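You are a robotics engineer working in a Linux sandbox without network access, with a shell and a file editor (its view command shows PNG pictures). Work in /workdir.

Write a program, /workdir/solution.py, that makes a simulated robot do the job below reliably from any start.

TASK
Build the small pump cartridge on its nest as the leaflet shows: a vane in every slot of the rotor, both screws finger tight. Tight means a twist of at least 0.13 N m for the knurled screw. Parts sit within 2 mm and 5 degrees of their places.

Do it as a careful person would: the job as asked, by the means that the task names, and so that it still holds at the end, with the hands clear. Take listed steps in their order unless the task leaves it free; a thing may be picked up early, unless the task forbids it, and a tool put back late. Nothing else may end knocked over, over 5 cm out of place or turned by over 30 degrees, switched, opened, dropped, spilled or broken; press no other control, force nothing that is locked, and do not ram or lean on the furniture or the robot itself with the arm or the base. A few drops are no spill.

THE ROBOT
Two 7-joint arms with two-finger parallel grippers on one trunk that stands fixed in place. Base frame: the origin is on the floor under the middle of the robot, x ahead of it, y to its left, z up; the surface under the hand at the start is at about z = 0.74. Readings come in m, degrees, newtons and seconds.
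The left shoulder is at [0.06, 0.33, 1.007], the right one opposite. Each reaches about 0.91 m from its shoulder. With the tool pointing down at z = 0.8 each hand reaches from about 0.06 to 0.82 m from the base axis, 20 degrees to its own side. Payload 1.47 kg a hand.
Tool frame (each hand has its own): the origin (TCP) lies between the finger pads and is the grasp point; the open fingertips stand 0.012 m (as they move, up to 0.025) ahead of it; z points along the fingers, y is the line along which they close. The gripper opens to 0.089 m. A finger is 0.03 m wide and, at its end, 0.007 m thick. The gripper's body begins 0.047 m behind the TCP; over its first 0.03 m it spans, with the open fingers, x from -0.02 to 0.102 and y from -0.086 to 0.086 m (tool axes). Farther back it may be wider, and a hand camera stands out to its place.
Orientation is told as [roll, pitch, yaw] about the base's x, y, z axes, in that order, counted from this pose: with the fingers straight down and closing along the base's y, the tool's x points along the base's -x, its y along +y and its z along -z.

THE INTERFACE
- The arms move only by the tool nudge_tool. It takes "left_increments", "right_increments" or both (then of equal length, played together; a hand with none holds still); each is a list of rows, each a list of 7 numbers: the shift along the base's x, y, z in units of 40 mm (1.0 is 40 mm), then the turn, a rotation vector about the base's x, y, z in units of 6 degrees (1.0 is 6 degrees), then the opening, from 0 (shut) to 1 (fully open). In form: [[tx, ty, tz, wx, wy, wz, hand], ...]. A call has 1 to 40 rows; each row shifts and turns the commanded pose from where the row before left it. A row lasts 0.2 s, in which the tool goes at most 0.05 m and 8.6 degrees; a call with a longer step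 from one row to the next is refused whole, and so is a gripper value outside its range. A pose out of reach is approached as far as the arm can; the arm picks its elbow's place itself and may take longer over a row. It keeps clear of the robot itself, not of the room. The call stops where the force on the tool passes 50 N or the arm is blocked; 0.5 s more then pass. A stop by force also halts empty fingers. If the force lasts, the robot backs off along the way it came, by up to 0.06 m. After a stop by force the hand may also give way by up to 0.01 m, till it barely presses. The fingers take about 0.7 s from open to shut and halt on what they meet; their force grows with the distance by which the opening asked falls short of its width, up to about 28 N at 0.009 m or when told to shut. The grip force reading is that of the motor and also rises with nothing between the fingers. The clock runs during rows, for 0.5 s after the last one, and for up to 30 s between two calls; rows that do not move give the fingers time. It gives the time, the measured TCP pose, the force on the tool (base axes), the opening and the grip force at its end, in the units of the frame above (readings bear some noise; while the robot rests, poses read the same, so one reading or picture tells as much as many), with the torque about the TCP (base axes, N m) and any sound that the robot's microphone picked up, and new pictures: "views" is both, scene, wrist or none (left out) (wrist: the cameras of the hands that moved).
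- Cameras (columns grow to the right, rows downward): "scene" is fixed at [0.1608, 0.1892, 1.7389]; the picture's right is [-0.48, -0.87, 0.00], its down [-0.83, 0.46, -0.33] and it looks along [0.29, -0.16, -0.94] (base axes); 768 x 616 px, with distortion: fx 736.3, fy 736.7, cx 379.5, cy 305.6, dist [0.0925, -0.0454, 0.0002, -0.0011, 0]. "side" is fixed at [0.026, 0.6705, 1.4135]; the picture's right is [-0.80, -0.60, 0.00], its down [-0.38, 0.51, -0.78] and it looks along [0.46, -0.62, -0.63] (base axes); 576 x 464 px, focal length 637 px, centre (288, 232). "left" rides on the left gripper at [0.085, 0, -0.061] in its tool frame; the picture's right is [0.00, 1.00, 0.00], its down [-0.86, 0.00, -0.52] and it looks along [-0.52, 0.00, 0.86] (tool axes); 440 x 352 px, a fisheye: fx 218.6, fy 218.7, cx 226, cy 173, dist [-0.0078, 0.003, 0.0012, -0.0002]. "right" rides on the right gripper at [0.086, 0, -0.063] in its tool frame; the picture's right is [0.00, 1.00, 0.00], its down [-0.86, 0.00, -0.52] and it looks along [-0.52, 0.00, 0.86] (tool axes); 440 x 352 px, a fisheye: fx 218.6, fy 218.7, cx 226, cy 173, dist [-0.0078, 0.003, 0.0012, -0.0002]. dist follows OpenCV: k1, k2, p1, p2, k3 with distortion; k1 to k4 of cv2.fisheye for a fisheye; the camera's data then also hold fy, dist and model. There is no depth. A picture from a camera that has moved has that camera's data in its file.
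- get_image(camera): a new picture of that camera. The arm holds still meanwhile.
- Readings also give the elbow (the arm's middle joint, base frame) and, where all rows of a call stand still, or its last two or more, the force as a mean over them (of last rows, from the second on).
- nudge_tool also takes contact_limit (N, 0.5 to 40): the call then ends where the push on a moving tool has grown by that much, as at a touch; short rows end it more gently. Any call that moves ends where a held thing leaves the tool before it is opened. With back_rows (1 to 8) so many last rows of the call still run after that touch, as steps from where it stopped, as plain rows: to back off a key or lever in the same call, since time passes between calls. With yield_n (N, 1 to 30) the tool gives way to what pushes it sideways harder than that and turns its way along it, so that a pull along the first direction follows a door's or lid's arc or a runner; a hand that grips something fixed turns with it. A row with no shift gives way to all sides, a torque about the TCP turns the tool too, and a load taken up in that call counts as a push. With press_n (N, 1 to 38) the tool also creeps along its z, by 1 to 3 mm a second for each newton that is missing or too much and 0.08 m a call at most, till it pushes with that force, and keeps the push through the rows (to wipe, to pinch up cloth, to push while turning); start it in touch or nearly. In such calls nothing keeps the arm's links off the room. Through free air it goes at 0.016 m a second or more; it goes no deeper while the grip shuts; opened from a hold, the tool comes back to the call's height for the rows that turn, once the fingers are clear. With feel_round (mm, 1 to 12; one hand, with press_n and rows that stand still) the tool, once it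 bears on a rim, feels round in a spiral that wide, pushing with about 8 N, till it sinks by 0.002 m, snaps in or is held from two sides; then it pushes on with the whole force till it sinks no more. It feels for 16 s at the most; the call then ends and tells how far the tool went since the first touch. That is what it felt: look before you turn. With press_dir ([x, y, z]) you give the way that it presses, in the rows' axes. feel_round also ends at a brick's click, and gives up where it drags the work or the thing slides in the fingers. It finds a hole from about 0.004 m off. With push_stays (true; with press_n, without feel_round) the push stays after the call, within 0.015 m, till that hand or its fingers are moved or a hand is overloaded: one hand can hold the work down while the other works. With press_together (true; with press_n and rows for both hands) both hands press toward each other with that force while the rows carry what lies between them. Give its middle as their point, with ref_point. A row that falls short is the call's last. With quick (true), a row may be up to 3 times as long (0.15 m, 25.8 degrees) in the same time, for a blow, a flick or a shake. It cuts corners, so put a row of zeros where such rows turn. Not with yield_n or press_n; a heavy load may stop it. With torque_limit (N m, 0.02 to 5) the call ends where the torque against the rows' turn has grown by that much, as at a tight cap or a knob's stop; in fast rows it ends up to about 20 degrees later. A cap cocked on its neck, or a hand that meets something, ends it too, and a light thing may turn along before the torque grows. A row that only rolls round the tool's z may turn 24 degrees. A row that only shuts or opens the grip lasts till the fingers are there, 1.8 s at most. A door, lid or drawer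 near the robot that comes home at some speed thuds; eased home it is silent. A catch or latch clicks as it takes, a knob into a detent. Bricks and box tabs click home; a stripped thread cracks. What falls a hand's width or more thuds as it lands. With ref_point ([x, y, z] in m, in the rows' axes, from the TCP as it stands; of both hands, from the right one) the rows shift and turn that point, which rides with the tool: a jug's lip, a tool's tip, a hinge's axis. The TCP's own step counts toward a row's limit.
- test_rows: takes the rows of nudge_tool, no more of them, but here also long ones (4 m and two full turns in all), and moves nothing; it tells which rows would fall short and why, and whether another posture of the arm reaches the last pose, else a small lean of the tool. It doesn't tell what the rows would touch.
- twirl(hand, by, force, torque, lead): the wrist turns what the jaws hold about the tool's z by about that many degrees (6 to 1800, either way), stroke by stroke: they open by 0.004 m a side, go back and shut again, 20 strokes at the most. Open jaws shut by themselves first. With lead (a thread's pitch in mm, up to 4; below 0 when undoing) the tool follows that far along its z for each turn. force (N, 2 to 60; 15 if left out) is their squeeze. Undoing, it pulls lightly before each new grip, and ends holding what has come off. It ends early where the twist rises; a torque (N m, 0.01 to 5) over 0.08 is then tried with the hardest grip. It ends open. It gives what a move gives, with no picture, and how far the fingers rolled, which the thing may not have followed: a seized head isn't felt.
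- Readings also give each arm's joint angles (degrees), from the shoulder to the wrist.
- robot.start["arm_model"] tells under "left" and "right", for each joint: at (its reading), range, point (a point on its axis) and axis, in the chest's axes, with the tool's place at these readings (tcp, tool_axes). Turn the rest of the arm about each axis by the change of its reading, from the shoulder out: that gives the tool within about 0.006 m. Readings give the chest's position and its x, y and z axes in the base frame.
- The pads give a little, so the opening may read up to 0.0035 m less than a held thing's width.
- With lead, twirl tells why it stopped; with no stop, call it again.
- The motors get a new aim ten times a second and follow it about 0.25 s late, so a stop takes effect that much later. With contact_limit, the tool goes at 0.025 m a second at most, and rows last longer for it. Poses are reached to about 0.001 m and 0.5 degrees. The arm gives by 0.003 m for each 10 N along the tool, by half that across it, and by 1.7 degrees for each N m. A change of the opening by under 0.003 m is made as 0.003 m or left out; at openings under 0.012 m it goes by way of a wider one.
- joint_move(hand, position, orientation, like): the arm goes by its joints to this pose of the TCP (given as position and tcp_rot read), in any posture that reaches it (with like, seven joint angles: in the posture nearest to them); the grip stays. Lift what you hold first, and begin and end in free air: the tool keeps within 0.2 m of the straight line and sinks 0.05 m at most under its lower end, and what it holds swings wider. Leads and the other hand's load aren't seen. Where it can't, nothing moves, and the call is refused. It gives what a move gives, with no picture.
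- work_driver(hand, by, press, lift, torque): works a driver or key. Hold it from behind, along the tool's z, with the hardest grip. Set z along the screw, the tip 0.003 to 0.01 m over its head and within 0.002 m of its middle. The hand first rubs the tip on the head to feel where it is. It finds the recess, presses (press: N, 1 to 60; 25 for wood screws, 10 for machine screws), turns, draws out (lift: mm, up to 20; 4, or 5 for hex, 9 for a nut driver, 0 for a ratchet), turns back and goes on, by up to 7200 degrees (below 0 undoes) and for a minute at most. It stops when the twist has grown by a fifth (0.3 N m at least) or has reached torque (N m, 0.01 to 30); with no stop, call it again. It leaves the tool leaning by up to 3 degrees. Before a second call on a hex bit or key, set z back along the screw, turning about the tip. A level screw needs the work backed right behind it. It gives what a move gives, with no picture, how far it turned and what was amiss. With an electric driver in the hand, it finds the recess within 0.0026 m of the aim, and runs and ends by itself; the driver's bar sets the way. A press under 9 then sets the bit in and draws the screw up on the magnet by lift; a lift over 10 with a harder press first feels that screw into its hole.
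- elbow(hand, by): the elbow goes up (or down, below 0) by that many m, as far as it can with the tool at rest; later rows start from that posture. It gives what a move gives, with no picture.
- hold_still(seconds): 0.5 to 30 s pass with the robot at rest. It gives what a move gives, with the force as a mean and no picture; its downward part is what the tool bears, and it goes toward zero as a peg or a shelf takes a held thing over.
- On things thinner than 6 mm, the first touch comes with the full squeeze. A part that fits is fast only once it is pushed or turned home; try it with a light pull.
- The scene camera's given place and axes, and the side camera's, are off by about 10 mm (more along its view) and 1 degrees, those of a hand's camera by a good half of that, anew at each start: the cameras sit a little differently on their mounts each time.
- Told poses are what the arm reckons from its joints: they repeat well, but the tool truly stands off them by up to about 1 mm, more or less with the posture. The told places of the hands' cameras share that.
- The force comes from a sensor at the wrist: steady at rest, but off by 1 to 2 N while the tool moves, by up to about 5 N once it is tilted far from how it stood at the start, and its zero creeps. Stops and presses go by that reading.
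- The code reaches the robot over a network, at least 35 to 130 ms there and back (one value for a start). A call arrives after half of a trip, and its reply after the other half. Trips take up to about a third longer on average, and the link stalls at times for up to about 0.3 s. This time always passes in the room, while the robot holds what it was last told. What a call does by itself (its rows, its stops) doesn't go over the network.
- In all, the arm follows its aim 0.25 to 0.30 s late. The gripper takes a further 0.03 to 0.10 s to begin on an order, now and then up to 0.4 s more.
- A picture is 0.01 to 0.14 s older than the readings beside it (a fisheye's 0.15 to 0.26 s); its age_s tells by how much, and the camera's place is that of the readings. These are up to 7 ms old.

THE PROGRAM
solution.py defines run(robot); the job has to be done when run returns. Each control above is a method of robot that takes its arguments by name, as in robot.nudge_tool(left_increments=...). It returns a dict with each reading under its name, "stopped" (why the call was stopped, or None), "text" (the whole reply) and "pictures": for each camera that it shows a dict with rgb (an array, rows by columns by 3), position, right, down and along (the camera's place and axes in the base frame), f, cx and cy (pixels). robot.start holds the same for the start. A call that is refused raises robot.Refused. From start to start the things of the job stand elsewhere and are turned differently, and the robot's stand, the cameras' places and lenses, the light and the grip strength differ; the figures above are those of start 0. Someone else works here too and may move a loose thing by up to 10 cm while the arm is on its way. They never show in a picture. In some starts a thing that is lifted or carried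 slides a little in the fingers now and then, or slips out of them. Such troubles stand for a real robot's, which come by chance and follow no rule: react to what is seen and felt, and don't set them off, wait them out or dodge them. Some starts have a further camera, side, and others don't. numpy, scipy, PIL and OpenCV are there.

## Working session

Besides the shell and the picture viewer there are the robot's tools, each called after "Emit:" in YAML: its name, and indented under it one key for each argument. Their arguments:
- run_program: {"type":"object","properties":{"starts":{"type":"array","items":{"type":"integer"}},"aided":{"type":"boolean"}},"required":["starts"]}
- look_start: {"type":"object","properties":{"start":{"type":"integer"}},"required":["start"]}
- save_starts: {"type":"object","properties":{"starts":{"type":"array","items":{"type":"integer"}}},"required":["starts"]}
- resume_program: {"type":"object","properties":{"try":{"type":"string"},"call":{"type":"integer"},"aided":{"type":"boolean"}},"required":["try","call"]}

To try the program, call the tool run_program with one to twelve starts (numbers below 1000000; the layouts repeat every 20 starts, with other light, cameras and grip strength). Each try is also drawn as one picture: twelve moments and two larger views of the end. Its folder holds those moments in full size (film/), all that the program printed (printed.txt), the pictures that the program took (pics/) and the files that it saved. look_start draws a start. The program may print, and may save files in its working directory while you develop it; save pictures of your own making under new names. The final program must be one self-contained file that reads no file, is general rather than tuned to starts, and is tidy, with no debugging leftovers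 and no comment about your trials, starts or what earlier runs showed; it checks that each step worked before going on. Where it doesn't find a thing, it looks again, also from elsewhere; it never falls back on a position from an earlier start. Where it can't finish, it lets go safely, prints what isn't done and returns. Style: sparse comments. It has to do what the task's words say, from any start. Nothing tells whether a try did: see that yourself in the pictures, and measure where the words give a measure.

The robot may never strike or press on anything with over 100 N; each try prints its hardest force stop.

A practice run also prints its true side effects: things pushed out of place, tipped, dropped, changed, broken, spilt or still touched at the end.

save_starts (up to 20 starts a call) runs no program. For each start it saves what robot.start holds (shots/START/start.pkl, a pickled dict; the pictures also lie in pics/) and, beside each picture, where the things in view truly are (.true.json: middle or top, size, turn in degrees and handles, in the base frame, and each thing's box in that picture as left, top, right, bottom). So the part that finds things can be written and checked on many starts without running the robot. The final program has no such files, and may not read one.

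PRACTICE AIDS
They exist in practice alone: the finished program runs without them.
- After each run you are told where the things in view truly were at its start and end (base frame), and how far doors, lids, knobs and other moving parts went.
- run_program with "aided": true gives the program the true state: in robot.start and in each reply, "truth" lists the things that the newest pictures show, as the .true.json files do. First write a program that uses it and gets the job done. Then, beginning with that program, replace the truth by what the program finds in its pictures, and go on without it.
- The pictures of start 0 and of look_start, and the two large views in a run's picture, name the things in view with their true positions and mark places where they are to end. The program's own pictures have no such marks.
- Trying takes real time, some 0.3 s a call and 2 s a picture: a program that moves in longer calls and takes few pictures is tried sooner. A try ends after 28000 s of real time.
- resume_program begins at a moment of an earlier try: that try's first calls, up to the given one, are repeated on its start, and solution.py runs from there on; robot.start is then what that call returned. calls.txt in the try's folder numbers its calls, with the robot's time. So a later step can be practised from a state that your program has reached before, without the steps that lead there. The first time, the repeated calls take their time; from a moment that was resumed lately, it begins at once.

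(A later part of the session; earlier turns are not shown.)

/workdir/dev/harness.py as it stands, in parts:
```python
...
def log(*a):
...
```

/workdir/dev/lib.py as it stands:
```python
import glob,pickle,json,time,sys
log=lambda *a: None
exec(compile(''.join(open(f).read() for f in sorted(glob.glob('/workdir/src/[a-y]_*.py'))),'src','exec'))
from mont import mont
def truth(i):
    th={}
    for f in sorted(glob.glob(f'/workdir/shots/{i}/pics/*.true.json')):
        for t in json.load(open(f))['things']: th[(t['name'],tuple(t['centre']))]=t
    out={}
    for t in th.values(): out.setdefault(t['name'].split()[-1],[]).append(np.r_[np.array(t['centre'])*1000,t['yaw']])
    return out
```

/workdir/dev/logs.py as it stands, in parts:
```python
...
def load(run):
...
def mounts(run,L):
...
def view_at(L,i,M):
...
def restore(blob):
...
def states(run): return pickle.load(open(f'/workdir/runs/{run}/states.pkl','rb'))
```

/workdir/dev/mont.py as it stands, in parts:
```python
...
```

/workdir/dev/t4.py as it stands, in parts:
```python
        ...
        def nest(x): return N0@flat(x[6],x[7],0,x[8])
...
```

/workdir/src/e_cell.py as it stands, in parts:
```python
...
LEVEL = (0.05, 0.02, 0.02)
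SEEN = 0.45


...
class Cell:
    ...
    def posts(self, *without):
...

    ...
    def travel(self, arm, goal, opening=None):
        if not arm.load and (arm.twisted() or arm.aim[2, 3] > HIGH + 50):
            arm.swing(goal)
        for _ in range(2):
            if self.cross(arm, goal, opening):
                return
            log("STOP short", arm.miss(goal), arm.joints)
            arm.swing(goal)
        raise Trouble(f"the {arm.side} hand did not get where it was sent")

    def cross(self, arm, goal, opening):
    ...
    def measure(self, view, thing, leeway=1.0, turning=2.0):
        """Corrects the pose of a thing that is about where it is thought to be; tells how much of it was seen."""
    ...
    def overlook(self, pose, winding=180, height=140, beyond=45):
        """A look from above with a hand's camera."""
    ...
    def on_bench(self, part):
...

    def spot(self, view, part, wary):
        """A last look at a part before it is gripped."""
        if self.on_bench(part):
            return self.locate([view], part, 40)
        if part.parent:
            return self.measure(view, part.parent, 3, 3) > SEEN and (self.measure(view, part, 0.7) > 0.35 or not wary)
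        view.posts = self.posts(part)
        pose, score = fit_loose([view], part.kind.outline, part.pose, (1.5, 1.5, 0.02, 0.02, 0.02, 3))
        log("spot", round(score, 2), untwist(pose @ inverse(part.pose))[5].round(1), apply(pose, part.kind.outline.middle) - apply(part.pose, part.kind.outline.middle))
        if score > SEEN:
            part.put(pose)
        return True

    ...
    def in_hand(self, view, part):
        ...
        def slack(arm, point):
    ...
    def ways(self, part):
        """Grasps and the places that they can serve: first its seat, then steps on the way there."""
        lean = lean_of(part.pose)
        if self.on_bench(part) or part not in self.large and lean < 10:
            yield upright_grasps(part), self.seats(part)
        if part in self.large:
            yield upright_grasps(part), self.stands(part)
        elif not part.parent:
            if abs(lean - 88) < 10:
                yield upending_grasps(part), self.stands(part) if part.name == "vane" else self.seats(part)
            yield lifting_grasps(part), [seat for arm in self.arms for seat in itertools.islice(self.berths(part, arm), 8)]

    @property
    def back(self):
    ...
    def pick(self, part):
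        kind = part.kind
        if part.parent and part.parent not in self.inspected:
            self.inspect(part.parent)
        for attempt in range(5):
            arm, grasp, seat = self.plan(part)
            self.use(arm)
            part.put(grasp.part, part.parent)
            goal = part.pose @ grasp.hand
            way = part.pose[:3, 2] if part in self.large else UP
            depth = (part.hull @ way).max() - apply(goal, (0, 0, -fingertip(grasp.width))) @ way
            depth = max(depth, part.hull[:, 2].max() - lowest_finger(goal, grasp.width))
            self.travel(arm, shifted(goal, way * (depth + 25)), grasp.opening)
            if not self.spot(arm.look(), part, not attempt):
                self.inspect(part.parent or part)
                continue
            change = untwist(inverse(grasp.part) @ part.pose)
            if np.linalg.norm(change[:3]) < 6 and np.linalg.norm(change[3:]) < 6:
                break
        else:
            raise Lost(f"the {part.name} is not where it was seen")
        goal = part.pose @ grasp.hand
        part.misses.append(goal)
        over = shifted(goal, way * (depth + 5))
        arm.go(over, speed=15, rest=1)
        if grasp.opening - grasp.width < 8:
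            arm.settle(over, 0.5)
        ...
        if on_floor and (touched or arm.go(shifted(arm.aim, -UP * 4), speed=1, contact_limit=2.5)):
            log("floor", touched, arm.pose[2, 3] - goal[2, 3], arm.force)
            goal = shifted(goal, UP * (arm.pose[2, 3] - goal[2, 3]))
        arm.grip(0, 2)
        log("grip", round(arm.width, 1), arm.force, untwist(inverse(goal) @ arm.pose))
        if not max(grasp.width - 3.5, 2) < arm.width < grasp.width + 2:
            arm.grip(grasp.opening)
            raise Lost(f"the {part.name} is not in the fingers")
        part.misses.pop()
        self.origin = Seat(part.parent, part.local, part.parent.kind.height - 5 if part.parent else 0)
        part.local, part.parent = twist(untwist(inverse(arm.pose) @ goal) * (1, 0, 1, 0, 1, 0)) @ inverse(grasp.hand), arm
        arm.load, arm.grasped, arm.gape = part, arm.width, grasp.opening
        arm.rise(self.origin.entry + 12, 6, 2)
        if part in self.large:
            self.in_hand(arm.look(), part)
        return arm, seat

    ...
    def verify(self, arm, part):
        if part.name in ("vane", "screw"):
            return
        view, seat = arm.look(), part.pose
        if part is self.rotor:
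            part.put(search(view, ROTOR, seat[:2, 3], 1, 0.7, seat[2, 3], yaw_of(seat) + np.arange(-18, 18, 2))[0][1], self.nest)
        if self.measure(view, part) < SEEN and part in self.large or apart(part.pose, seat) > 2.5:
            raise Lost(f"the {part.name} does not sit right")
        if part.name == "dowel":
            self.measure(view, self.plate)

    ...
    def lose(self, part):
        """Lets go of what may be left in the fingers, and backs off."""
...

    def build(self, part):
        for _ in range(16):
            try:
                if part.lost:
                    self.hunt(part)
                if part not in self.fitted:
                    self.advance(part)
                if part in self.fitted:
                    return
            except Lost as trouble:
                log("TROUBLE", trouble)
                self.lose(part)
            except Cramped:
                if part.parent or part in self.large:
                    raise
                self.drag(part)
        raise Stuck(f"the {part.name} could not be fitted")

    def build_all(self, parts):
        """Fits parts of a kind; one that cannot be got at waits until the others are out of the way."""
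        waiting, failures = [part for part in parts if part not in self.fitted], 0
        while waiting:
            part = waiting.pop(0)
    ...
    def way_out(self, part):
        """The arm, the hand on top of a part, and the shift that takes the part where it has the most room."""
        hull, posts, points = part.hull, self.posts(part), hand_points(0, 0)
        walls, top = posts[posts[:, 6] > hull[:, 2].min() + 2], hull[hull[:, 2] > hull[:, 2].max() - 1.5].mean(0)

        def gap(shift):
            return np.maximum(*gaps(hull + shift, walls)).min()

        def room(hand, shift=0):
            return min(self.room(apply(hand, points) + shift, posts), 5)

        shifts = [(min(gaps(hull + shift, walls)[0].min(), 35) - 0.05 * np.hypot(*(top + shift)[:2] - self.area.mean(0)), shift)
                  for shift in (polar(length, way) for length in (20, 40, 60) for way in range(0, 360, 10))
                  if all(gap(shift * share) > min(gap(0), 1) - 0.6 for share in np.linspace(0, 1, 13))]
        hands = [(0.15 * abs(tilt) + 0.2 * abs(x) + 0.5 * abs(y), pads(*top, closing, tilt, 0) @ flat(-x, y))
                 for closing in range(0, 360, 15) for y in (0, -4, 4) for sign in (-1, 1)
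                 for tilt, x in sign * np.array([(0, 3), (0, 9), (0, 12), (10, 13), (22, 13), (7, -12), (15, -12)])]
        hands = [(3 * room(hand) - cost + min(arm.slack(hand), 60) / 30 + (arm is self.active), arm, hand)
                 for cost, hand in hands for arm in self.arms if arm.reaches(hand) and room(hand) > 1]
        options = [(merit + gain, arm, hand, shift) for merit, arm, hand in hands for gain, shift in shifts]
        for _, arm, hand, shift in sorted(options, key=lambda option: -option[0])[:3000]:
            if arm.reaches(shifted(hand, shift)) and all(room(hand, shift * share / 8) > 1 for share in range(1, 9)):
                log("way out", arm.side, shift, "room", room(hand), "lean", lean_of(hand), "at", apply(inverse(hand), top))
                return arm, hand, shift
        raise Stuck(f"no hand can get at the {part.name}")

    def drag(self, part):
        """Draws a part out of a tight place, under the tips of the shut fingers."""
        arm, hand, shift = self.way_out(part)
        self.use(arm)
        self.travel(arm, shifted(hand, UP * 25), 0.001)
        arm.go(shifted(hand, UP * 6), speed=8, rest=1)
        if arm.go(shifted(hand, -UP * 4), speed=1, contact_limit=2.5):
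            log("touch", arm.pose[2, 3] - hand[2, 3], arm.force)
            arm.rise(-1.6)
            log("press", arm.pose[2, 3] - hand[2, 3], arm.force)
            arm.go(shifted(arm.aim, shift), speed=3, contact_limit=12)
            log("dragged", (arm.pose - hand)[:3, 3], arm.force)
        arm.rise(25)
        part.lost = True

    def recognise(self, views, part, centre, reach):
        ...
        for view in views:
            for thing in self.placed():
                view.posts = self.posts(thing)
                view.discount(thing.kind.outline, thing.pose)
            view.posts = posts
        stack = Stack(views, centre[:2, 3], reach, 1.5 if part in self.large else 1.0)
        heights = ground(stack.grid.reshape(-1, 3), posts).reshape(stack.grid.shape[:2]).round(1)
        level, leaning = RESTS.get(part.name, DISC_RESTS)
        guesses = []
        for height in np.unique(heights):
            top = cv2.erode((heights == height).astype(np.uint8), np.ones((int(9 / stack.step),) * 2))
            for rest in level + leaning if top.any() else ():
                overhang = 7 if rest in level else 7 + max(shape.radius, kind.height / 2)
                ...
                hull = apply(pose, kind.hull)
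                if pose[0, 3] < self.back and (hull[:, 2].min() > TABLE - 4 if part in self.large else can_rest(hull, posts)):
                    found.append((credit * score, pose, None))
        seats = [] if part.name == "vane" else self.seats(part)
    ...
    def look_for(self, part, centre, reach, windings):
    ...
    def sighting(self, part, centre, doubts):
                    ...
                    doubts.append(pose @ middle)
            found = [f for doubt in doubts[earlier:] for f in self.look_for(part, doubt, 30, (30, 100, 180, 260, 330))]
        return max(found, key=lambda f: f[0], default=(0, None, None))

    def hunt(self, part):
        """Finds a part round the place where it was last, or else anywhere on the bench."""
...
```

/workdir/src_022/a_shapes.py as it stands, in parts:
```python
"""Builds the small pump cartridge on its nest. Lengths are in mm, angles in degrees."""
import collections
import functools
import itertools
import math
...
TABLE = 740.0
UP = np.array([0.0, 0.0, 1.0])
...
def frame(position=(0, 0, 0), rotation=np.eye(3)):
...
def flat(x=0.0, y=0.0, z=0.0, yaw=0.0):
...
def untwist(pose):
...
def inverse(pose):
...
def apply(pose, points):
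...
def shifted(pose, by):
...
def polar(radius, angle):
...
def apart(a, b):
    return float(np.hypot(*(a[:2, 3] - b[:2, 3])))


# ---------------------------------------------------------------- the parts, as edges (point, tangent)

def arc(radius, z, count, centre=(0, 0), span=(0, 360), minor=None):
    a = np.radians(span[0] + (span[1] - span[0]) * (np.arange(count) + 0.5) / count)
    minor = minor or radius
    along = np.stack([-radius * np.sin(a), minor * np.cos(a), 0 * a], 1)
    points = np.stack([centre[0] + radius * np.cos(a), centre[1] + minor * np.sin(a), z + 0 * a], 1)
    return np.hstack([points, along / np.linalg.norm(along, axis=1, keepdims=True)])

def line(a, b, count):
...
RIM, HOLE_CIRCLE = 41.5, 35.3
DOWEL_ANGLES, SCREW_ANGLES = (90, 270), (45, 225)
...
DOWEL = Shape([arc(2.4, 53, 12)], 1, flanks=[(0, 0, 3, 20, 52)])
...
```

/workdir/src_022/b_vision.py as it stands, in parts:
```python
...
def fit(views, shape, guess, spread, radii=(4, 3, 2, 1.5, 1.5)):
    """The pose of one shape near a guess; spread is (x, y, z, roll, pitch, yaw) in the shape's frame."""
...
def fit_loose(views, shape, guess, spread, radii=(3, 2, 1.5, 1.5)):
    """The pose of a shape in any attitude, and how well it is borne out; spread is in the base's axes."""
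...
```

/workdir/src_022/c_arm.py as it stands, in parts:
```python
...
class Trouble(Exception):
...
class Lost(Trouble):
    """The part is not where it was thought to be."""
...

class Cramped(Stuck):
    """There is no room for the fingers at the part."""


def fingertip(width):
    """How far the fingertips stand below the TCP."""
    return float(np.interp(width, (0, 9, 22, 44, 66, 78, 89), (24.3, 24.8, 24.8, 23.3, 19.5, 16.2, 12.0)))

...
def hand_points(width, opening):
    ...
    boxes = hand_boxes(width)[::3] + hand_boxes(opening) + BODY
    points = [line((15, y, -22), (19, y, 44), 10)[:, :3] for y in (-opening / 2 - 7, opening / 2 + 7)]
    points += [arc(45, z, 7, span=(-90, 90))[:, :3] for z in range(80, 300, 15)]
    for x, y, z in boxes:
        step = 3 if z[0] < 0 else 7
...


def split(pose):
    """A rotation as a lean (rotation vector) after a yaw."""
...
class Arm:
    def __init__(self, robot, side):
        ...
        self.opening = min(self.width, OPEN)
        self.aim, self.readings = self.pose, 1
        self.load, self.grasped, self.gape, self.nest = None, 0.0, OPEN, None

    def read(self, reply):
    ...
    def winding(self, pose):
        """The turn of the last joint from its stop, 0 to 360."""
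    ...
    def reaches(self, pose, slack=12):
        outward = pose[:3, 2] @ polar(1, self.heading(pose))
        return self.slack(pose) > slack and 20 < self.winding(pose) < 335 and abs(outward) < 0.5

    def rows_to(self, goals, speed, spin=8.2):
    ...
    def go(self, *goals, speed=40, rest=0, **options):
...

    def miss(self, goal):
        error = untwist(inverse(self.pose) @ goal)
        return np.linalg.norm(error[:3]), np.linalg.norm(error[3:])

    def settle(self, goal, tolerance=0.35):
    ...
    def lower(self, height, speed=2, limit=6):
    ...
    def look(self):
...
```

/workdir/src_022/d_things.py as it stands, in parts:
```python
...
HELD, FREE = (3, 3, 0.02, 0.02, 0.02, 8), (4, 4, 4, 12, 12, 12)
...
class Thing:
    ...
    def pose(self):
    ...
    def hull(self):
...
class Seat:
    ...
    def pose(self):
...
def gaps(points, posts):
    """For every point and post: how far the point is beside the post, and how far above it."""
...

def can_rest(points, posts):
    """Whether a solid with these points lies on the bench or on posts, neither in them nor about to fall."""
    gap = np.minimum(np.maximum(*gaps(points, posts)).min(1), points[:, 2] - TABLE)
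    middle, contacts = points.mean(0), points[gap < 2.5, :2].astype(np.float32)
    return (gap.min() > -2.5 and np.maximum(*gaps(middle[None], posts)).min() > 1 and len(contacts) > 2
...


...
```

```bash
cd /workdir; cat dev/build.sh; cat dev/full.py; cat dev/stress.py; ls dev runs; cat dev/harness.py
```

```text
#!/bin/bash
# usage: build.sh testfile [run call]   (dev build with logging; with run and call, embeds that state for resume_program)
cd /workdir; cat src/[a-y]_*.py $1 dev/harness.py > solution.py
if [ -n "$2" ]; then python3 - "$2" "$3" >> solution.py <<'P'
import sys,pickle,zlib,base64
s=pickle.load(open(f'/workdir/runs/{sys.argv[1]}/states.pkl','rb')); c=int(sys.argv[2])
import re,numpy as np
l=next(l for l in open(f'/workdir/runs/{sys.argv[1]}/log.txt') if "('nest'," in l or '# AREA' in l)
a=np.sort(np.array([[float(u),float(v)] for u,v in re.findall(r'\[(-?[\d.]+), (-?[\d.]+)\]',l)]),0)[[0,-1]]; print('AREA = np.array(',a.tolist(),'); log("# AREA", AREA.tolist())')
print('CALL0 =',c); print('STATE =',base64.b64encode(zlib.compress(s[c])))
P
fi
python3 -c "import ast;ast.parse(open('/workdir/solution.py').read())"
MAXCALLS = 1500

MAXCALLS = 1700
CHANCE = {"vane": 0.15, "dowel": 0.35, "screw": 0.45}; LARGE = 0.25; SEED = 1
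_cross = Cell.cross; _rng = None; _drops = collections.Counter()
def _dropping_cross(self, arm, goal, opening):
    global _rng
    if _rng is None: _rng = np.random.default_rng(int(abs(self.plate.pose[:2, 3].sum()) * 1000) + SEED)
    part = arm.load
    if not part or _drops[id(part)] >= 1 or _rng.random() > CHANCE.get(part.name, LARGE): return _cross(self, arm, goal, opening)
    _drops[id(part)] += 1
    def send(rows, **o):
        del arm.send
        rows = [list(r) for r in rows + arm.still(3)]; k = int(_rng.integers(0, min(len(rows) - 4, 36)))
        rows = rows[:k + 3]
        for r in rows[k:]: r[6] = min(1, (arm.grasped + 6) / OPEN)
        arm.load = None; arm.send(rows); arm.load = part
        log("# drop", part.name, k, (part.pose[:3, 3] - UP * TABLE).round())
        raise Lost(f"the {part.name} slipped out (test)")
    arm.send = send
    return _cross(self, arm, goal, opening)
Cell.cross = _dropping_cross
dev:
a1.py
a2.py
a3.py
a4.py
a5.py
base.py
bench.py
build.sh
calls.py
cam.py
cases.py
cmp.py
det.py
dow.py
drops.py
drops2.py
e1.py
ev.sh
evs.py
full.py
hard.txt
harness.py
joints.py
lib.py
logs.py
m1.py
m2.py
m3.py
m3b.py
m4.py
m5.py
mc.py
mc.sh
meas.py
mkset.py
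mont.py
n1.py
q.pkl
q19.pkl
q2.pkl
q3.pkl
q3b.pkl
r1.py
r2.py
r3.py
rot.py
set
sheet.py
show.py
sl2.py
slides.py
slots.py
stress.py
t1.py
t2.py
t3.py
t4.py
t5.py
tab.py
tr.py
tri.py
w1.py
w10.py
w11.py
w2.py
w3.py
w4.py
w5.py
w6.py
w7.py
w8.py
w9.py
x1.py
x2.py
x3.py
x4.py
x5.py
x6.py
x7.py
x8.py

runs:
002_start0
003_start0
004_start0
004_start14
004_start15
004_start7
005_start0
005_start7
006_start0
007_start0
008_start0
008_start7
009_start0
009_start14
009_start15
009_start7
010_start15
011_start0
011_start14
011_start15
011_start7
012_start0
013_start1
013_start10
013_start11
013_start12
013_start13
013_start2
013_start3
013_start4
013_start5
013_start6
013_start8
013_start9
014_start16
014_start17
014_start18
014_start19
014_start20
014_start21
014_start22
014_start23
014_start24
014_start25
015_start12
015_start16
015_start17
015_start18
015_start19
015_start20
015_start21
015_start22
015_start23
015_start24
015_start25
015_start3
016_start3
017_start3
018_start1
018_start12
018_start16
018_start18
018_start2
018_start20
018_start24
018_start25
018_start3
018_start4
018_start6
018_start7
019_start18
020_start18
021_start2
022_start26
022_start27
022_start28
022_start29
022_start30
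022_start31
022_start32
022_start33
022_start34
022_start35
022_start36
022_start37
023_start0
023_start1
023_start10
023_start11
023_start13
023_start14
023_start15
023_start2
023_start37
023_start5
023_start8
023_start9


# ==== dev harness
import pickle as _pk, traceback as _tb, time as _tm, base64 as _b64, zlib as _zl
class _Log:
    def __init__(s, r):
        s._r = r; s.start = r.start; s.Refused = r.Refused; s.log = [('start', {}, s._pack(r.start))]; s.last = r.start; s.states = {}
    def _pack(s, rep):
        out = dict(rep)
        out['pictures'] = {c: {**p, 'rgb': cv2.imencode('.png', np.asarray(p['rgb']))[1].tobytes()} for c, p in (rep.get('pictures') or {}).items()}
        return out
    def __getattr__(s, name):
        f = getattr(s._r, name)
        def call(**kw):
            if len(s.log) > globals().get('MAXCALLS', 1500): raise RuntimeError('dev cap on calls')
            rep = f(**kw)
            s.last = rep
            s.log.append((name, kw, s._pack(rep)))
            if rep.get('stopped') and 'as was asked' not in rep['stopped'] and 'sank' not in rep['stopped']: log('   STOP', rep['stopped'])
            return rep
        return call
def told_truth(r, pose):
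    ts = [t for t in (r.last.get('truth') or []) if np.hypot(*(1000 * np.array(t['centre'][:2]) - pose[:2, 3])) < 8]
    return [(t['name'].split()[-1], t['centre'], t['yaw'], t['tilt']) for t in ts]
class _P(_pk.Pickler):
    def persistent_id(s, o):
        if isinstance(o, _Log): return 'robot'
        if isinstance(o, Kind): return 'kind:' + o.name
        if isinstance(o, type) and o.__name__ in ('Cell', 'Arm', 'Thing', 'Seat'): return 'class:' + o.__name__
        if isinstance(o, dict) and 'text' in o: return 'reply'
    def reducer_override(s, o):
        if type(o).__name__ in ('Cell', 'Arm', 'Thing', 'Seat'): return object.__new__, (type(o),), o.__dict__
        return NotImplemented
def snapshot(cell):
    import io; f = io.BytesIO(); _P(f).dump(cell); return f.getvalue()
def restore(robot, blob):
    import io
    class U(_pk.Unpickler):
        def persistent_load(s, i):
            return robot if i == 'robot' else robot.start if i == 'reply' else KINDS[i[5:]] if i.startswith('kind:') else globals()[i[6:]]
    return U(io.BytesIO(blob)).load()
def resumed(robot):
    c = restore(robot, _zl.decompress(_b64.b64decode(STATE)))
    for t in c.things: t.__dict__.setdefault('lost', False); t.__dict__.setdefault('misses', []); t.__dict__.setdefault('sighted', [])
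    for a in c.arms: a.__dict__.setdefault('gape', 14); a.__dict__.setdefault('joints', np.array(robot.start.get(a.side + '_joint angles', [0] * 7), float))
    if not hasattr(c, 'area'): c.area = AREA
    return c
_lines = []; _robot = None
def log(*a):
    import io; f = io.StringIO(); print(f'{(len(_robot.log) - 1 + globals().get("CALL0", 0)) if _robot else 0:4d}', *a, file=f); _lines.append(f.getvalue())
def _checkpoint(name):
    f = getattr(Cell, name)
    def g(self, *a, **k):
        _robot.states[len(_robot.log) - 1 + globals().get("CALL0", 0)] = snapshot(self); log('#', name, *[getattr(x, 'name', '') for x in a], 't', _robot.last.get('time'))
        return f(self, *a, **k)
    setattr(Cell, name, g)
for _n in ('advance', 'hunt', 'tighten'):
    if hasattr(Cell, _n): _checkpoint(_n)
_run = run
def run(robot):
    global _robot
    r = _robot = _Log(robot); t0 = _tm.time(); np.set_printoptions(suppress=True, linewidth=200, precision=2)
    try: _run(r)
    except Exception: log(_tb.format_exc()); print(_tb.format_exc()[-600:])
    finally:
        _pk.dump(r.log, open('log.pkl', 'wb')); _pk.dump(r.states, open('states.pkl', 'wb')); open('log.txt', 'w').write(''.join(_lines))
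        print(''.join(l[:110].rstrip() + '\n' for l in _lines if 'TROUBLE' in l or 'STOP' in l and 'twist' not in l)[-700:], 'real', round(_tm.time() - t0), 'cpu', round(_tm.process_time()))
```

```bash
cd /workdir; cp -r src src_023; python3 - <<'P'
import re
def sub(path, old, new):
    s = open(path).read()
    assert s.count(old) == 1, (path, old, s.count(old))
    open(path, 'w').write(s.replace(old, new))

A, D, E = 'src/c_arm.py', 'src/d_things.py', 'src/e_cell.py'
# barred poses
sub(A, '''class Cramped(Stuck):
    """There is no room for the fingers at the part."""
''', '''class Cramped(Stuck):
    """There is no room for the fingers at the part."""


class Short(Stuck):
    """The arm cannot take up a pose; another way may do."""
''')
sub(A, '''        self.aim, self.readings = self.pose, 1
        self.load,''', '''        self.aim, self.readings, self.barred = self.pose, 1, []
        self.load,''')
sub(A, '''        return self.slack(pose) > slack and 20 < self.winding(pose) < 335 and abs(outward) < 0.5
''', '''        return (self.slack(pose) > slack and 20 < self.winding(pose) < 335 and abs(outward) < 0.5
                and not any(alike(pose, barred, 70, 20) for barred in self.barred))
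''')
sub('src/a_shapes.py', '''    return float(np.hypot(*(a[:2, 3] - b[:2, 3])))
''', '''    return float(np.hypot(*(a[:2, 3] - b[:2, 3])))


def difference(a, b):
    """The distance and the angle between two poses."""
    return np.linalg.norm(untwist(inverse(a) @ b).reshape(2, 3), axis=1)


def alike(a, b, distance, angle):
    return all(difference(a, b) < (distance, angle))
''')
sub(A, '''    def miss(self, goal):
        error = untwist(inverse(self.pose) @ goal)
        return np.linalg.norm(error[:3]), np.linalg.norm(error[3:])
''', '''    def miss(self, goal):
        return difference(self.pose, goal)
''')
sub(E, '''        raise Trouble(f"the {arm.side} hand did not get where it was sent")
''', '''        arm.barred.append(goal)
        raise Short(f"the {arm.side} hand did not get where it was sent")
''')
sub(E, '''            change = untwist(inverse(grasp.part) @ part.pose)
            if np.linalg.norm(change[:3]) < 6 and np.linalg.norm(change[3:]) < 6:
''', '''            if alike(grasp.part, part.pose, 6, 6):
''')
# the space between the pads
sub(A, '''    points = [line((15, y, -22), (19, y, 44), 10)[:, :3] for y in (-opening / 2 - 7, opening / 2 + 7)]
''', '''    points = [line((15, y, -22), (19, y, 44), 10)[:, :3]
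              for y in np.linspace(-1, 1, 7 if opening < 40 else 2) * (opening / 2 + 7)]
''')
# resting
sub(D, '''def can_rest(points, posts):
    """Whether a solid with these points lies on the bench or on posts, neither in them nor about to fall."""
    gap = np.minimum(np.maximum(*gaps(points, posts)).min(1), points[:, 2] - TABLE)
''', '''def free_by(points, posts):
    return np.minimum(np.maximum(*gaps(points, posts)).min(1), points[:, 2] - TABLE)


def can_rest(points, posts):
    """Whether a solid with these points lies on the bench or on posts, neither in them nor about to fall."""
    gap = free_by(points, posts)
''')
sub(E, '''                if pose[0, 3] < self.back and (hull[:, 2].min() > TABLE - 4 if part in self.large else can_rest(hull, posts)):
''', '''                borne = (hull[:, 2].min() > TABLE - 4 and free_by(hull, posts).min() < 5 if part in self.large
                         else can_rest(hull, posts))
                if borne and pose[0, 3] < self.back:
''')
sub(E, '''        guesses = []
        for height in np.unique(heights):''', '''        guesses = [(*fit_loose(views, shape, centre @ frame(-shape.middle), FREE), False)]
        for height in np.unique(heights):''')
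sub(E, '''            found = [f for doubt in doubts[earlier:] for f in self.look_for(part, doubt, 30, (30, 100, 180, 260, 330))]
''', '''            found = [(0.7 * score, pose, seat) for score, pose, seat in found]
            for doubt in doubts[earlier:]:
                found += self.look_for(part, doubt, 30, (30, 100, 180, 260, 330))
''')
# dowel audit
sub(E, '''        if self.measure(view, part) < SEEN and part in self.large or apart(part.pose, seat) > 2.5:
''', '''        if self.measure(view, part) < (SEEN if part in self.large else GLIMPSED) or apart(part.pose, seat) > 2.5:
''')
sub(E, '''SEEN = 0.45
''', '''SEEN, GLIMPSED = 0.45, 0.35
''')
sub(E, '''(self.measure(view, part, 0.7) > 0.35 or not wary)''', '''(self.measure(view, part, 0.7) > GLIMPSED or not wary)''')
sub(E, '''    def build(self, part):
        for _ in range(16):
            try:
                if part.lost:
                    self.hunt(part)
''', '''    def check_dowels(self):
        """Puts back any dowel that a falling ring has knocked out."""
        views = [self.overlook(self.nest.pose, winding, 125, 10) for winding in (135, 225)]
        for dowel in self.dowels:
            if max(self.measure(view, dowel) for view in views) < SEEN:
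                self.lose(dowel)
        self.build_all(self.dowels)

    def build(self, part):
        for _ in range(16):
            try:
                if part.lost:
                    self.hunt(part)
                    if part is self.ring and self.on_bench(part):
                        self.check_dowels()
''')
sub(E, '''                self.lose(part)
            except Cramped:
                if part.parent or part in self.large:
                    raise
                self.drag(part)
''', '''                self.lose(part)
            except Short as trouble:
                log("TROUBLE", trouble)
                if self.active.load:
                    raise
            except Cramped:
                if part.parent or part in self.large:
                    raise
                with contextlib.suppress(Short):
                    self.drag(part)
''')
sub('src/a_shapes.py', 'import collections\n', 'import collections\nimport contextlib\n')
# weight check
sub(E, '''        goal = part.pose @ grasp.hand
        part.misses.append(goal)
''', '''        goal, unloaded = part.pose @ grasp.hand, arm.force[2]
        part.misses.append(goal)
''')
sub(E, '''        part.misses.pop()
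        self.origin =''', '''        self.origin =''')
sub(E, '''        if part in self.large:
            self.in_hand(arm.look(), part)
        return arm, seat
''', '''        if part in self.large:
            self.in_hand(arm.look(), part)
        elif not self.origin.host and unloaded - arm.force[2] > 1.35:
            arm.lower(goal[2, 3], 2, 4)
            raise Lost(f"something else came up with the {part.name}")
        part.misses.pop()
        return arm, seat
''')
# drag: press over the centre of weight
sub(E, '''        walls, top = posts[posts[:, 6] > hull[:, 2].min() + 2], hull[hull[:, 2] > hull[:, 2].max() - 1.5].mean(0)
''', '''        weight = apply(part.pose, UP * (58 if part.name == "screw" else part.kind.height / 2))
        firm = hull[np.hypot(*(hull - weight).T[:2]) < 13]
        walls, top = posts[posts[:, 6] > hull[:, 2].min() + 2], firm[firm[:, 2] > firm[:, 2].max() - 1.5].mean(0)
''')
sub(E, '''        arm.go(shifted(hand, UP * 6), speed=8, rest=1)
        if arm.go(shifted(hand, -UP * 4), speed=1, contact_limit=2.5):
''', '''        arm.go(shifted(hand, UP * 12), speed=8, rest=1)
        if arm.go(shifted(hand, -UP * 4), speed=1, contact_limit=2.5):
''')
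P
grep -n "Stuck\|Short\|Cramped" src/*.py; grep -h "measure dowel" runs/02[23]*/log.txt | awk '{print $4}' | sort -n | uniq -c | head -50
```

```text
src/c_arm.py:20:class Stuck(Trouble):
src/c_arm.py:24:class Cramped(Stuck):
src/c_arm.py:28:class Short(Stuck):
src/e_cell.py:61:        raise Short(f"the {arm.side} hand did not get where it was sent")
src/e_cell.py:225:        raise (Stuck if thing.name in TRAYS else Lost)(f"the {thing.name} is not to be seen")
src/e_cell.py:386:        raise Cramped(f"no hand can bring the {part.name} to its place")
src/e_cell.py:499:            raise Stuck(f"the {part.name} does not go in")
src/e_cell.py:563:        except Stuck as trouble:
src/e_cell.py:608:            except Short as trouble:
src/e_cell.py:612:            except Cramped:
src/e_cell.py:615:                with contextlib.suppress(Short):
src/e_cell.py:617:        raise Stuck(f"the {part.name} could not be fitted")
src/e_cell.py:627:            except Stuck as trouble:
src/e_cell.py:692:        raise Stuck(f"no hand can get at the {part.name}")
src/e_cell.py:807:            raise Stuck(f"the {part.name} is nowhere to be seen")
      1 0.41
      2 0.45
      3 0.5
      7 0.52
      5 0.55
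      2 0.57
      4 0.59
      5 0.61
      7 0.64
      5 0.66
      8 0.68
      3 0.7
      1 0.73
      7 0.75
      6 0.77
      4 0.8
      4 0.82
      3 0.84
      1 0.86
      1 0.87
      4 0.89
      3 0.91
      1 0.95
```

```bash
cd /workdir; cat dev/logs.py; cat dev/r3.py; cat dev/evs.py; grep -n "# \|TROUBLE\|STOP" runs/023_start8/log.txt | cut -c1-170 | head -60
```

```text
from lib import *
np.set_printoptions(suppress=True, linewidth=200, precision=2)
def load(run):
    L=pickle.load(open(f'/workdir/runs/{run}/log.pkl','rb'))
    return L
def pic(rep,c):
    p=dict(rep['pictures'][c]); p['rgb']=cv2.imdecode(np.frombuffer(p['rgb'],np.uint8),1); return p
def pose_of(rep,side):
    return frame(1000*np.array(rep[side+'_position']),Rotation.from_euler('xyz',rep[side+'_tcp_rot'],degrees=True).as_matrix())
import re
def mounts(run,L):
    out={}; nests={}
    for line in open(next(f for f in (f'/workdir/runs/{run}/log.txt',f'/workdir/runs/{run}/printed.txt') if glob.glob(f))):
        m=re.match(r'\s*(\d+) mount \[(.*?)\] nest \[(.*?)\]',line)
        if m:
            side=L[int(m[1])][1]['camera']; x=np.array(m[2].split(),float)
            out[side]=inverse(pose_of(L[0][2],side))@View(pic(L[0][2],side)).told@twist(x); n=np.array(m[3].split(),float); nests[side]=flat(n[0],n[1],TABLE,n[2])
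    return out,nests
def view_at(L,i,M):
    side=L[i][1]['camera']; j=i
    while side+'_position' not in L[j][2]: j-=1
    h=pose_of(L[j][2],side); v=View(pic(L[i][2],side),h@M[side]); v.hand=h; v.side=side; v.width=1000*L[j][2][side+'_gripper_width']; v.reply=L[j][2]
    for box in hand_boxes(v.width): v.mask(apply(h,block(*box)),1)
    v.mask(apply(h,block((-40,40),(-50,50),(46,55),(2,5,2))))
    return v
def draw(v,shape,pose,scale=3,colour=(0,255,0),im=None):
    if im is None: im=cv2.resize(np.clip(v.rgb[...,::-1],0,255).astype(np.uint8),None,fx=scale,fy=scale,interpolation=cv2.INTER_CUBIC)
    e=shape.seen_from(apply(inverse(pose),v.pose[:3,3])); p=v.project(apply(pose,e[:,:3])); p=p[v.shows(p)]
    for q in (p+0.5)*scale-0.5: cv2.circle(im,(int(round(q[0])),int(round(q[1]))),1,colour,-1)
    return im
import io
def restore(blob):
    class U(pickle.Unpickler):
        def persistent_load(s, i):
            return None if i in('robot','reply') else KINDS[i[5:]] if i.startswith('kind:') else globals()[i[6:]]
    return U(io.BytesIO(blob)).load()
def states(run): return pickle.load(open(f'/workdir/runs/{run}/states.pkl','rb'))

MAXCALLS = 300
def run(robot):
    c = resumed(robot)
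    part = [p for p in c.things if p.parent is None and p not in c.large][0]
    c.build(part)
    c.park(c.active)
# python3 evs.py TAG PATTERN PART [code]
from det import *
import lib
tag,pat,k=sys.argv[1:4]; lib.THICK=2; MASK=(); 
if len(sys.argv)>4: exec(sys.argv[4])
def case(f):
    e=pickle.load(open(f,'rb')); c=restore(e['blob'])
    if e['fix']: prep(c,e['run'])
    for t in c.things: t.sighted=[]
    part=c.things[e['index']]; part.lost=True
    if e['fix'] and c.cover not in c.fitted and c.cover.parent is not None and part is not c.cover: c.cover.lost=True
    views=[view_at(e['L'],j,e['M']) for j in range(1,len(e['L']),2)]
    centre=flat(*e['at'],TABLE)
    for thing in c.large[1:]:
        if c.on_bench(thing) and not thing.lost and apart(thing.pose,centre)<e['reach']+thing.kind.shape.radius: c.locate(views,thing,30)
    return e,c,part,views,centre
if __name__=='__main__':
  out=open(f'/tmp/ev_{tag}_{k}.txt','w')
  for f in (sorted(glob.glob(f'set/{pat}*.pkl')) if pat!='hard' else [f'set/{n.strip()}.pkl' for n in open('hard.txt')])[int(k)::2]:
    e,c,part,views,centre=case(f); t0=time.time()
    found=c.recognise(views,part,centre,e['reach'])
    D=lambda p,T: min([np.linalg.norm(apply(p,part.kind.outline.middle)-1000*np.array(t['centre'])) for t in T],default=99)
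    hit=next(((s,p) for s,p,_ in found if D(p,e['new'])<4.5),None); fp=next(((s,p) for s,p,_ in found if D(p,e['loose'])>(20 if part.name=='dowel' else 9)),None)
    print(e['name'],[(round(1000*t['centre'][2]-740),t['tilt']) for t in e['new']],'|',f'{hit[0]:.2f}' if hit else '0' if e['new'] else '-','|',f'{fp[0]:.2f}' if fp else '0','|',fp and (apply(fp[1],part.kind.outline.middle)-UP*740).round(),f'{time.time()-t0:.0f}s',file=out,flush=True)
11:  37 # advance plate t None
16:  49 # drop plate 6 [650.  49.  77.]
17:  49 TROUBLE the plate slipped out (test)
18:  50 # hunt plate t 120.0
22:  58 # advance plate t None
37:  82 # advance dowel t None
56: 108 # advance dowel t None
61: 115 # drop dowel 1 [ 681. -123.   44.]
62: 115 TROUBLE the dowel slipped out (test)
63: 116 # hunt dowel t 255.0
71: 134 # advance dowel t None
80: 155 # hunt dowel t 343.7
84: 173 # advance dowel t None
100: 196 # advance ring t None
107: 208 # drop ring 16 [650.  49.  98.]
108: 208 TROUBLE the ring slipped out (test)
109: 209 # hunt ring t 460.6
114: 227 # advance ring t None
116: 229 STOP short (np.float64(7.963353518840784), np.float64(5.391369591850795)) [  12.1   69.8   22.8   23.1   -5.2   98.8 -159.5]
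118: 233 STOP short (np.float64(35.65923289739162), np.float64(0.20652892930381886)) [   7.1   70.7   43.2   21.6  -19.4  104.9 -158. ]
120: 235 TROUBLE stopped the left hand did not get where it was sent
```

```bash
cd /workdir/dev; cat lib.py | head -30; cat > y1.py <<'P'
from logs import *
import lib,sys
out=[]
for run in sorted(glob.glob('/workdir/runs/023_*'))+sorted(glob.glob('/workdir/runs/022_*')):
    run=run.split('/')[-1]
    L=load(run); M,N=mounts(run,L); S=states(run)
    lines=open(f'/workdir/runs/{run}/log.txt').read().split('\n')
    # views while the plate is fitted and the ring is not
    adv=[(int(l.split()[0]),l.split()[2],l.split()[3]) for l in lines if ' # advance' in l or ' # hunt' in l]
    for (c0,what,name),(c1,_,_) in zip(adv,adv[1:]):
        if what!='hunt' or name not in('dowel','ring') or c0 not in S: continue
        c=restore(S[c0])
        if c.plate not in c.fitted or c.ring in c.fitted: continue
        for i in range(c0+1,c1):
            if L[i][0]!='get_image': continue
            v=view_at(L,i,M)
            if apart(v.hand,c.nest.pose)>60: continue
            for a in DOWEL_ANGLES:
                pose=c.plate.pose@flat(*polar(HOLE_CIRCLE,a)[:2],12.1)
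                fitted=any(apart(d.pose,pose)<4 for d in c.dowels if d in c.fitted)
                _,share=fit([v],DOWEL,pose,(1,1,*LEVEL,2),(3,2,1.5,1.5))
                print(run,i,name,a,fitted,round(share,2))
P
timeout 500 python3 y1.py > /tmp/y1.txt; awk '{print $5,$6}' /tmp/y1.txt | sort | uniq -c | awk '{printf "%s:%s(%s) ", $2,$3,$1}'; echo; grep start2 /tmp/y1.txt | grep ring | head -30
```

```text
import glob,pickle,json,time,sys
log=lambda *a: None
exec(compile(''.join(open(f).read() for f in sorted(glob.glob('/workdir/src/[a-y]_*.py'))),'src','exec'))
from mont import mont
def truth(i):
    th={}
    for f in sorted(glob.glob(f'/workdir/shots/{i}/pics/*.true.json')):
        for t in json.load(open(f))['things']: th[(t['name'],tuple(t['centre']))]=t
    out={}
    for t in th.values(): out.setdefault(t['name'].split()[-1],[]).append(np.r_[np.array(t['centre'])*1000,t['yaw']])
    return out
False:0.0(19) False:0.02(3) False:0.05(7) False:0.07(6) False:0.09(6) False:0.11(1) False:0.12(1) False:0.14(3) False:0.16(4) False:0.18(4) False:0.2(4) False:0.23(3) False:0.25(2) False:0.27(1) False:0.3(1) False:0.31(1) False:0.32(2) False:0.34(2) False:0.39(1) False:0.41(1) False:0.5(2) False:0.61(1) False:0.64(1) False:0.68(1) False:0.84(2) True:0.0(1) True:0.02(1) True:0.07(3) True:0.09(2) True:0.14(1) True:0.16(2) True:0.2(1) True:0.25(1) True:0.3(2) True:0.34(1) True:0.36(2) True:0.39(1) True:0.43(1) True:0.45(1) True:0.48(1) True:0.5(1) True:0.52(1) True:0.55(1) True:0.57(4) True:0.61(1) True:0.64(2) True:0.66(2) True:0.68(3) True:0.7(6) True:0.73(1) True:0.75(3) True:0.77(2) True:0.8(4) True:0.82(5) True:0.84(5) True:0.86(2) True:0.89(3) True:0.91(2) True:0.95(1) True:1.0(1) 
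023_start2 199 ring 90 True 0.25
023_start2 199 ring 270 True 0.57
023_start2 201 ring 90 True 0.36
023_start2 201 ring 270 True 0.7
023_start2 203 ring 90 True 0.07
023_start2 203 ring 270 True 0.82
```

```bash
cd /workdir; sed -i 's/^MAXCALLS = 1700/MAXCALLS = 1800/' dev/stress.py; bash dev/build.sh dev/stress.py; python3 -m pyflakes solution.py 2>&1 | head
```

```text
python3.13: No module named pyflakes
```

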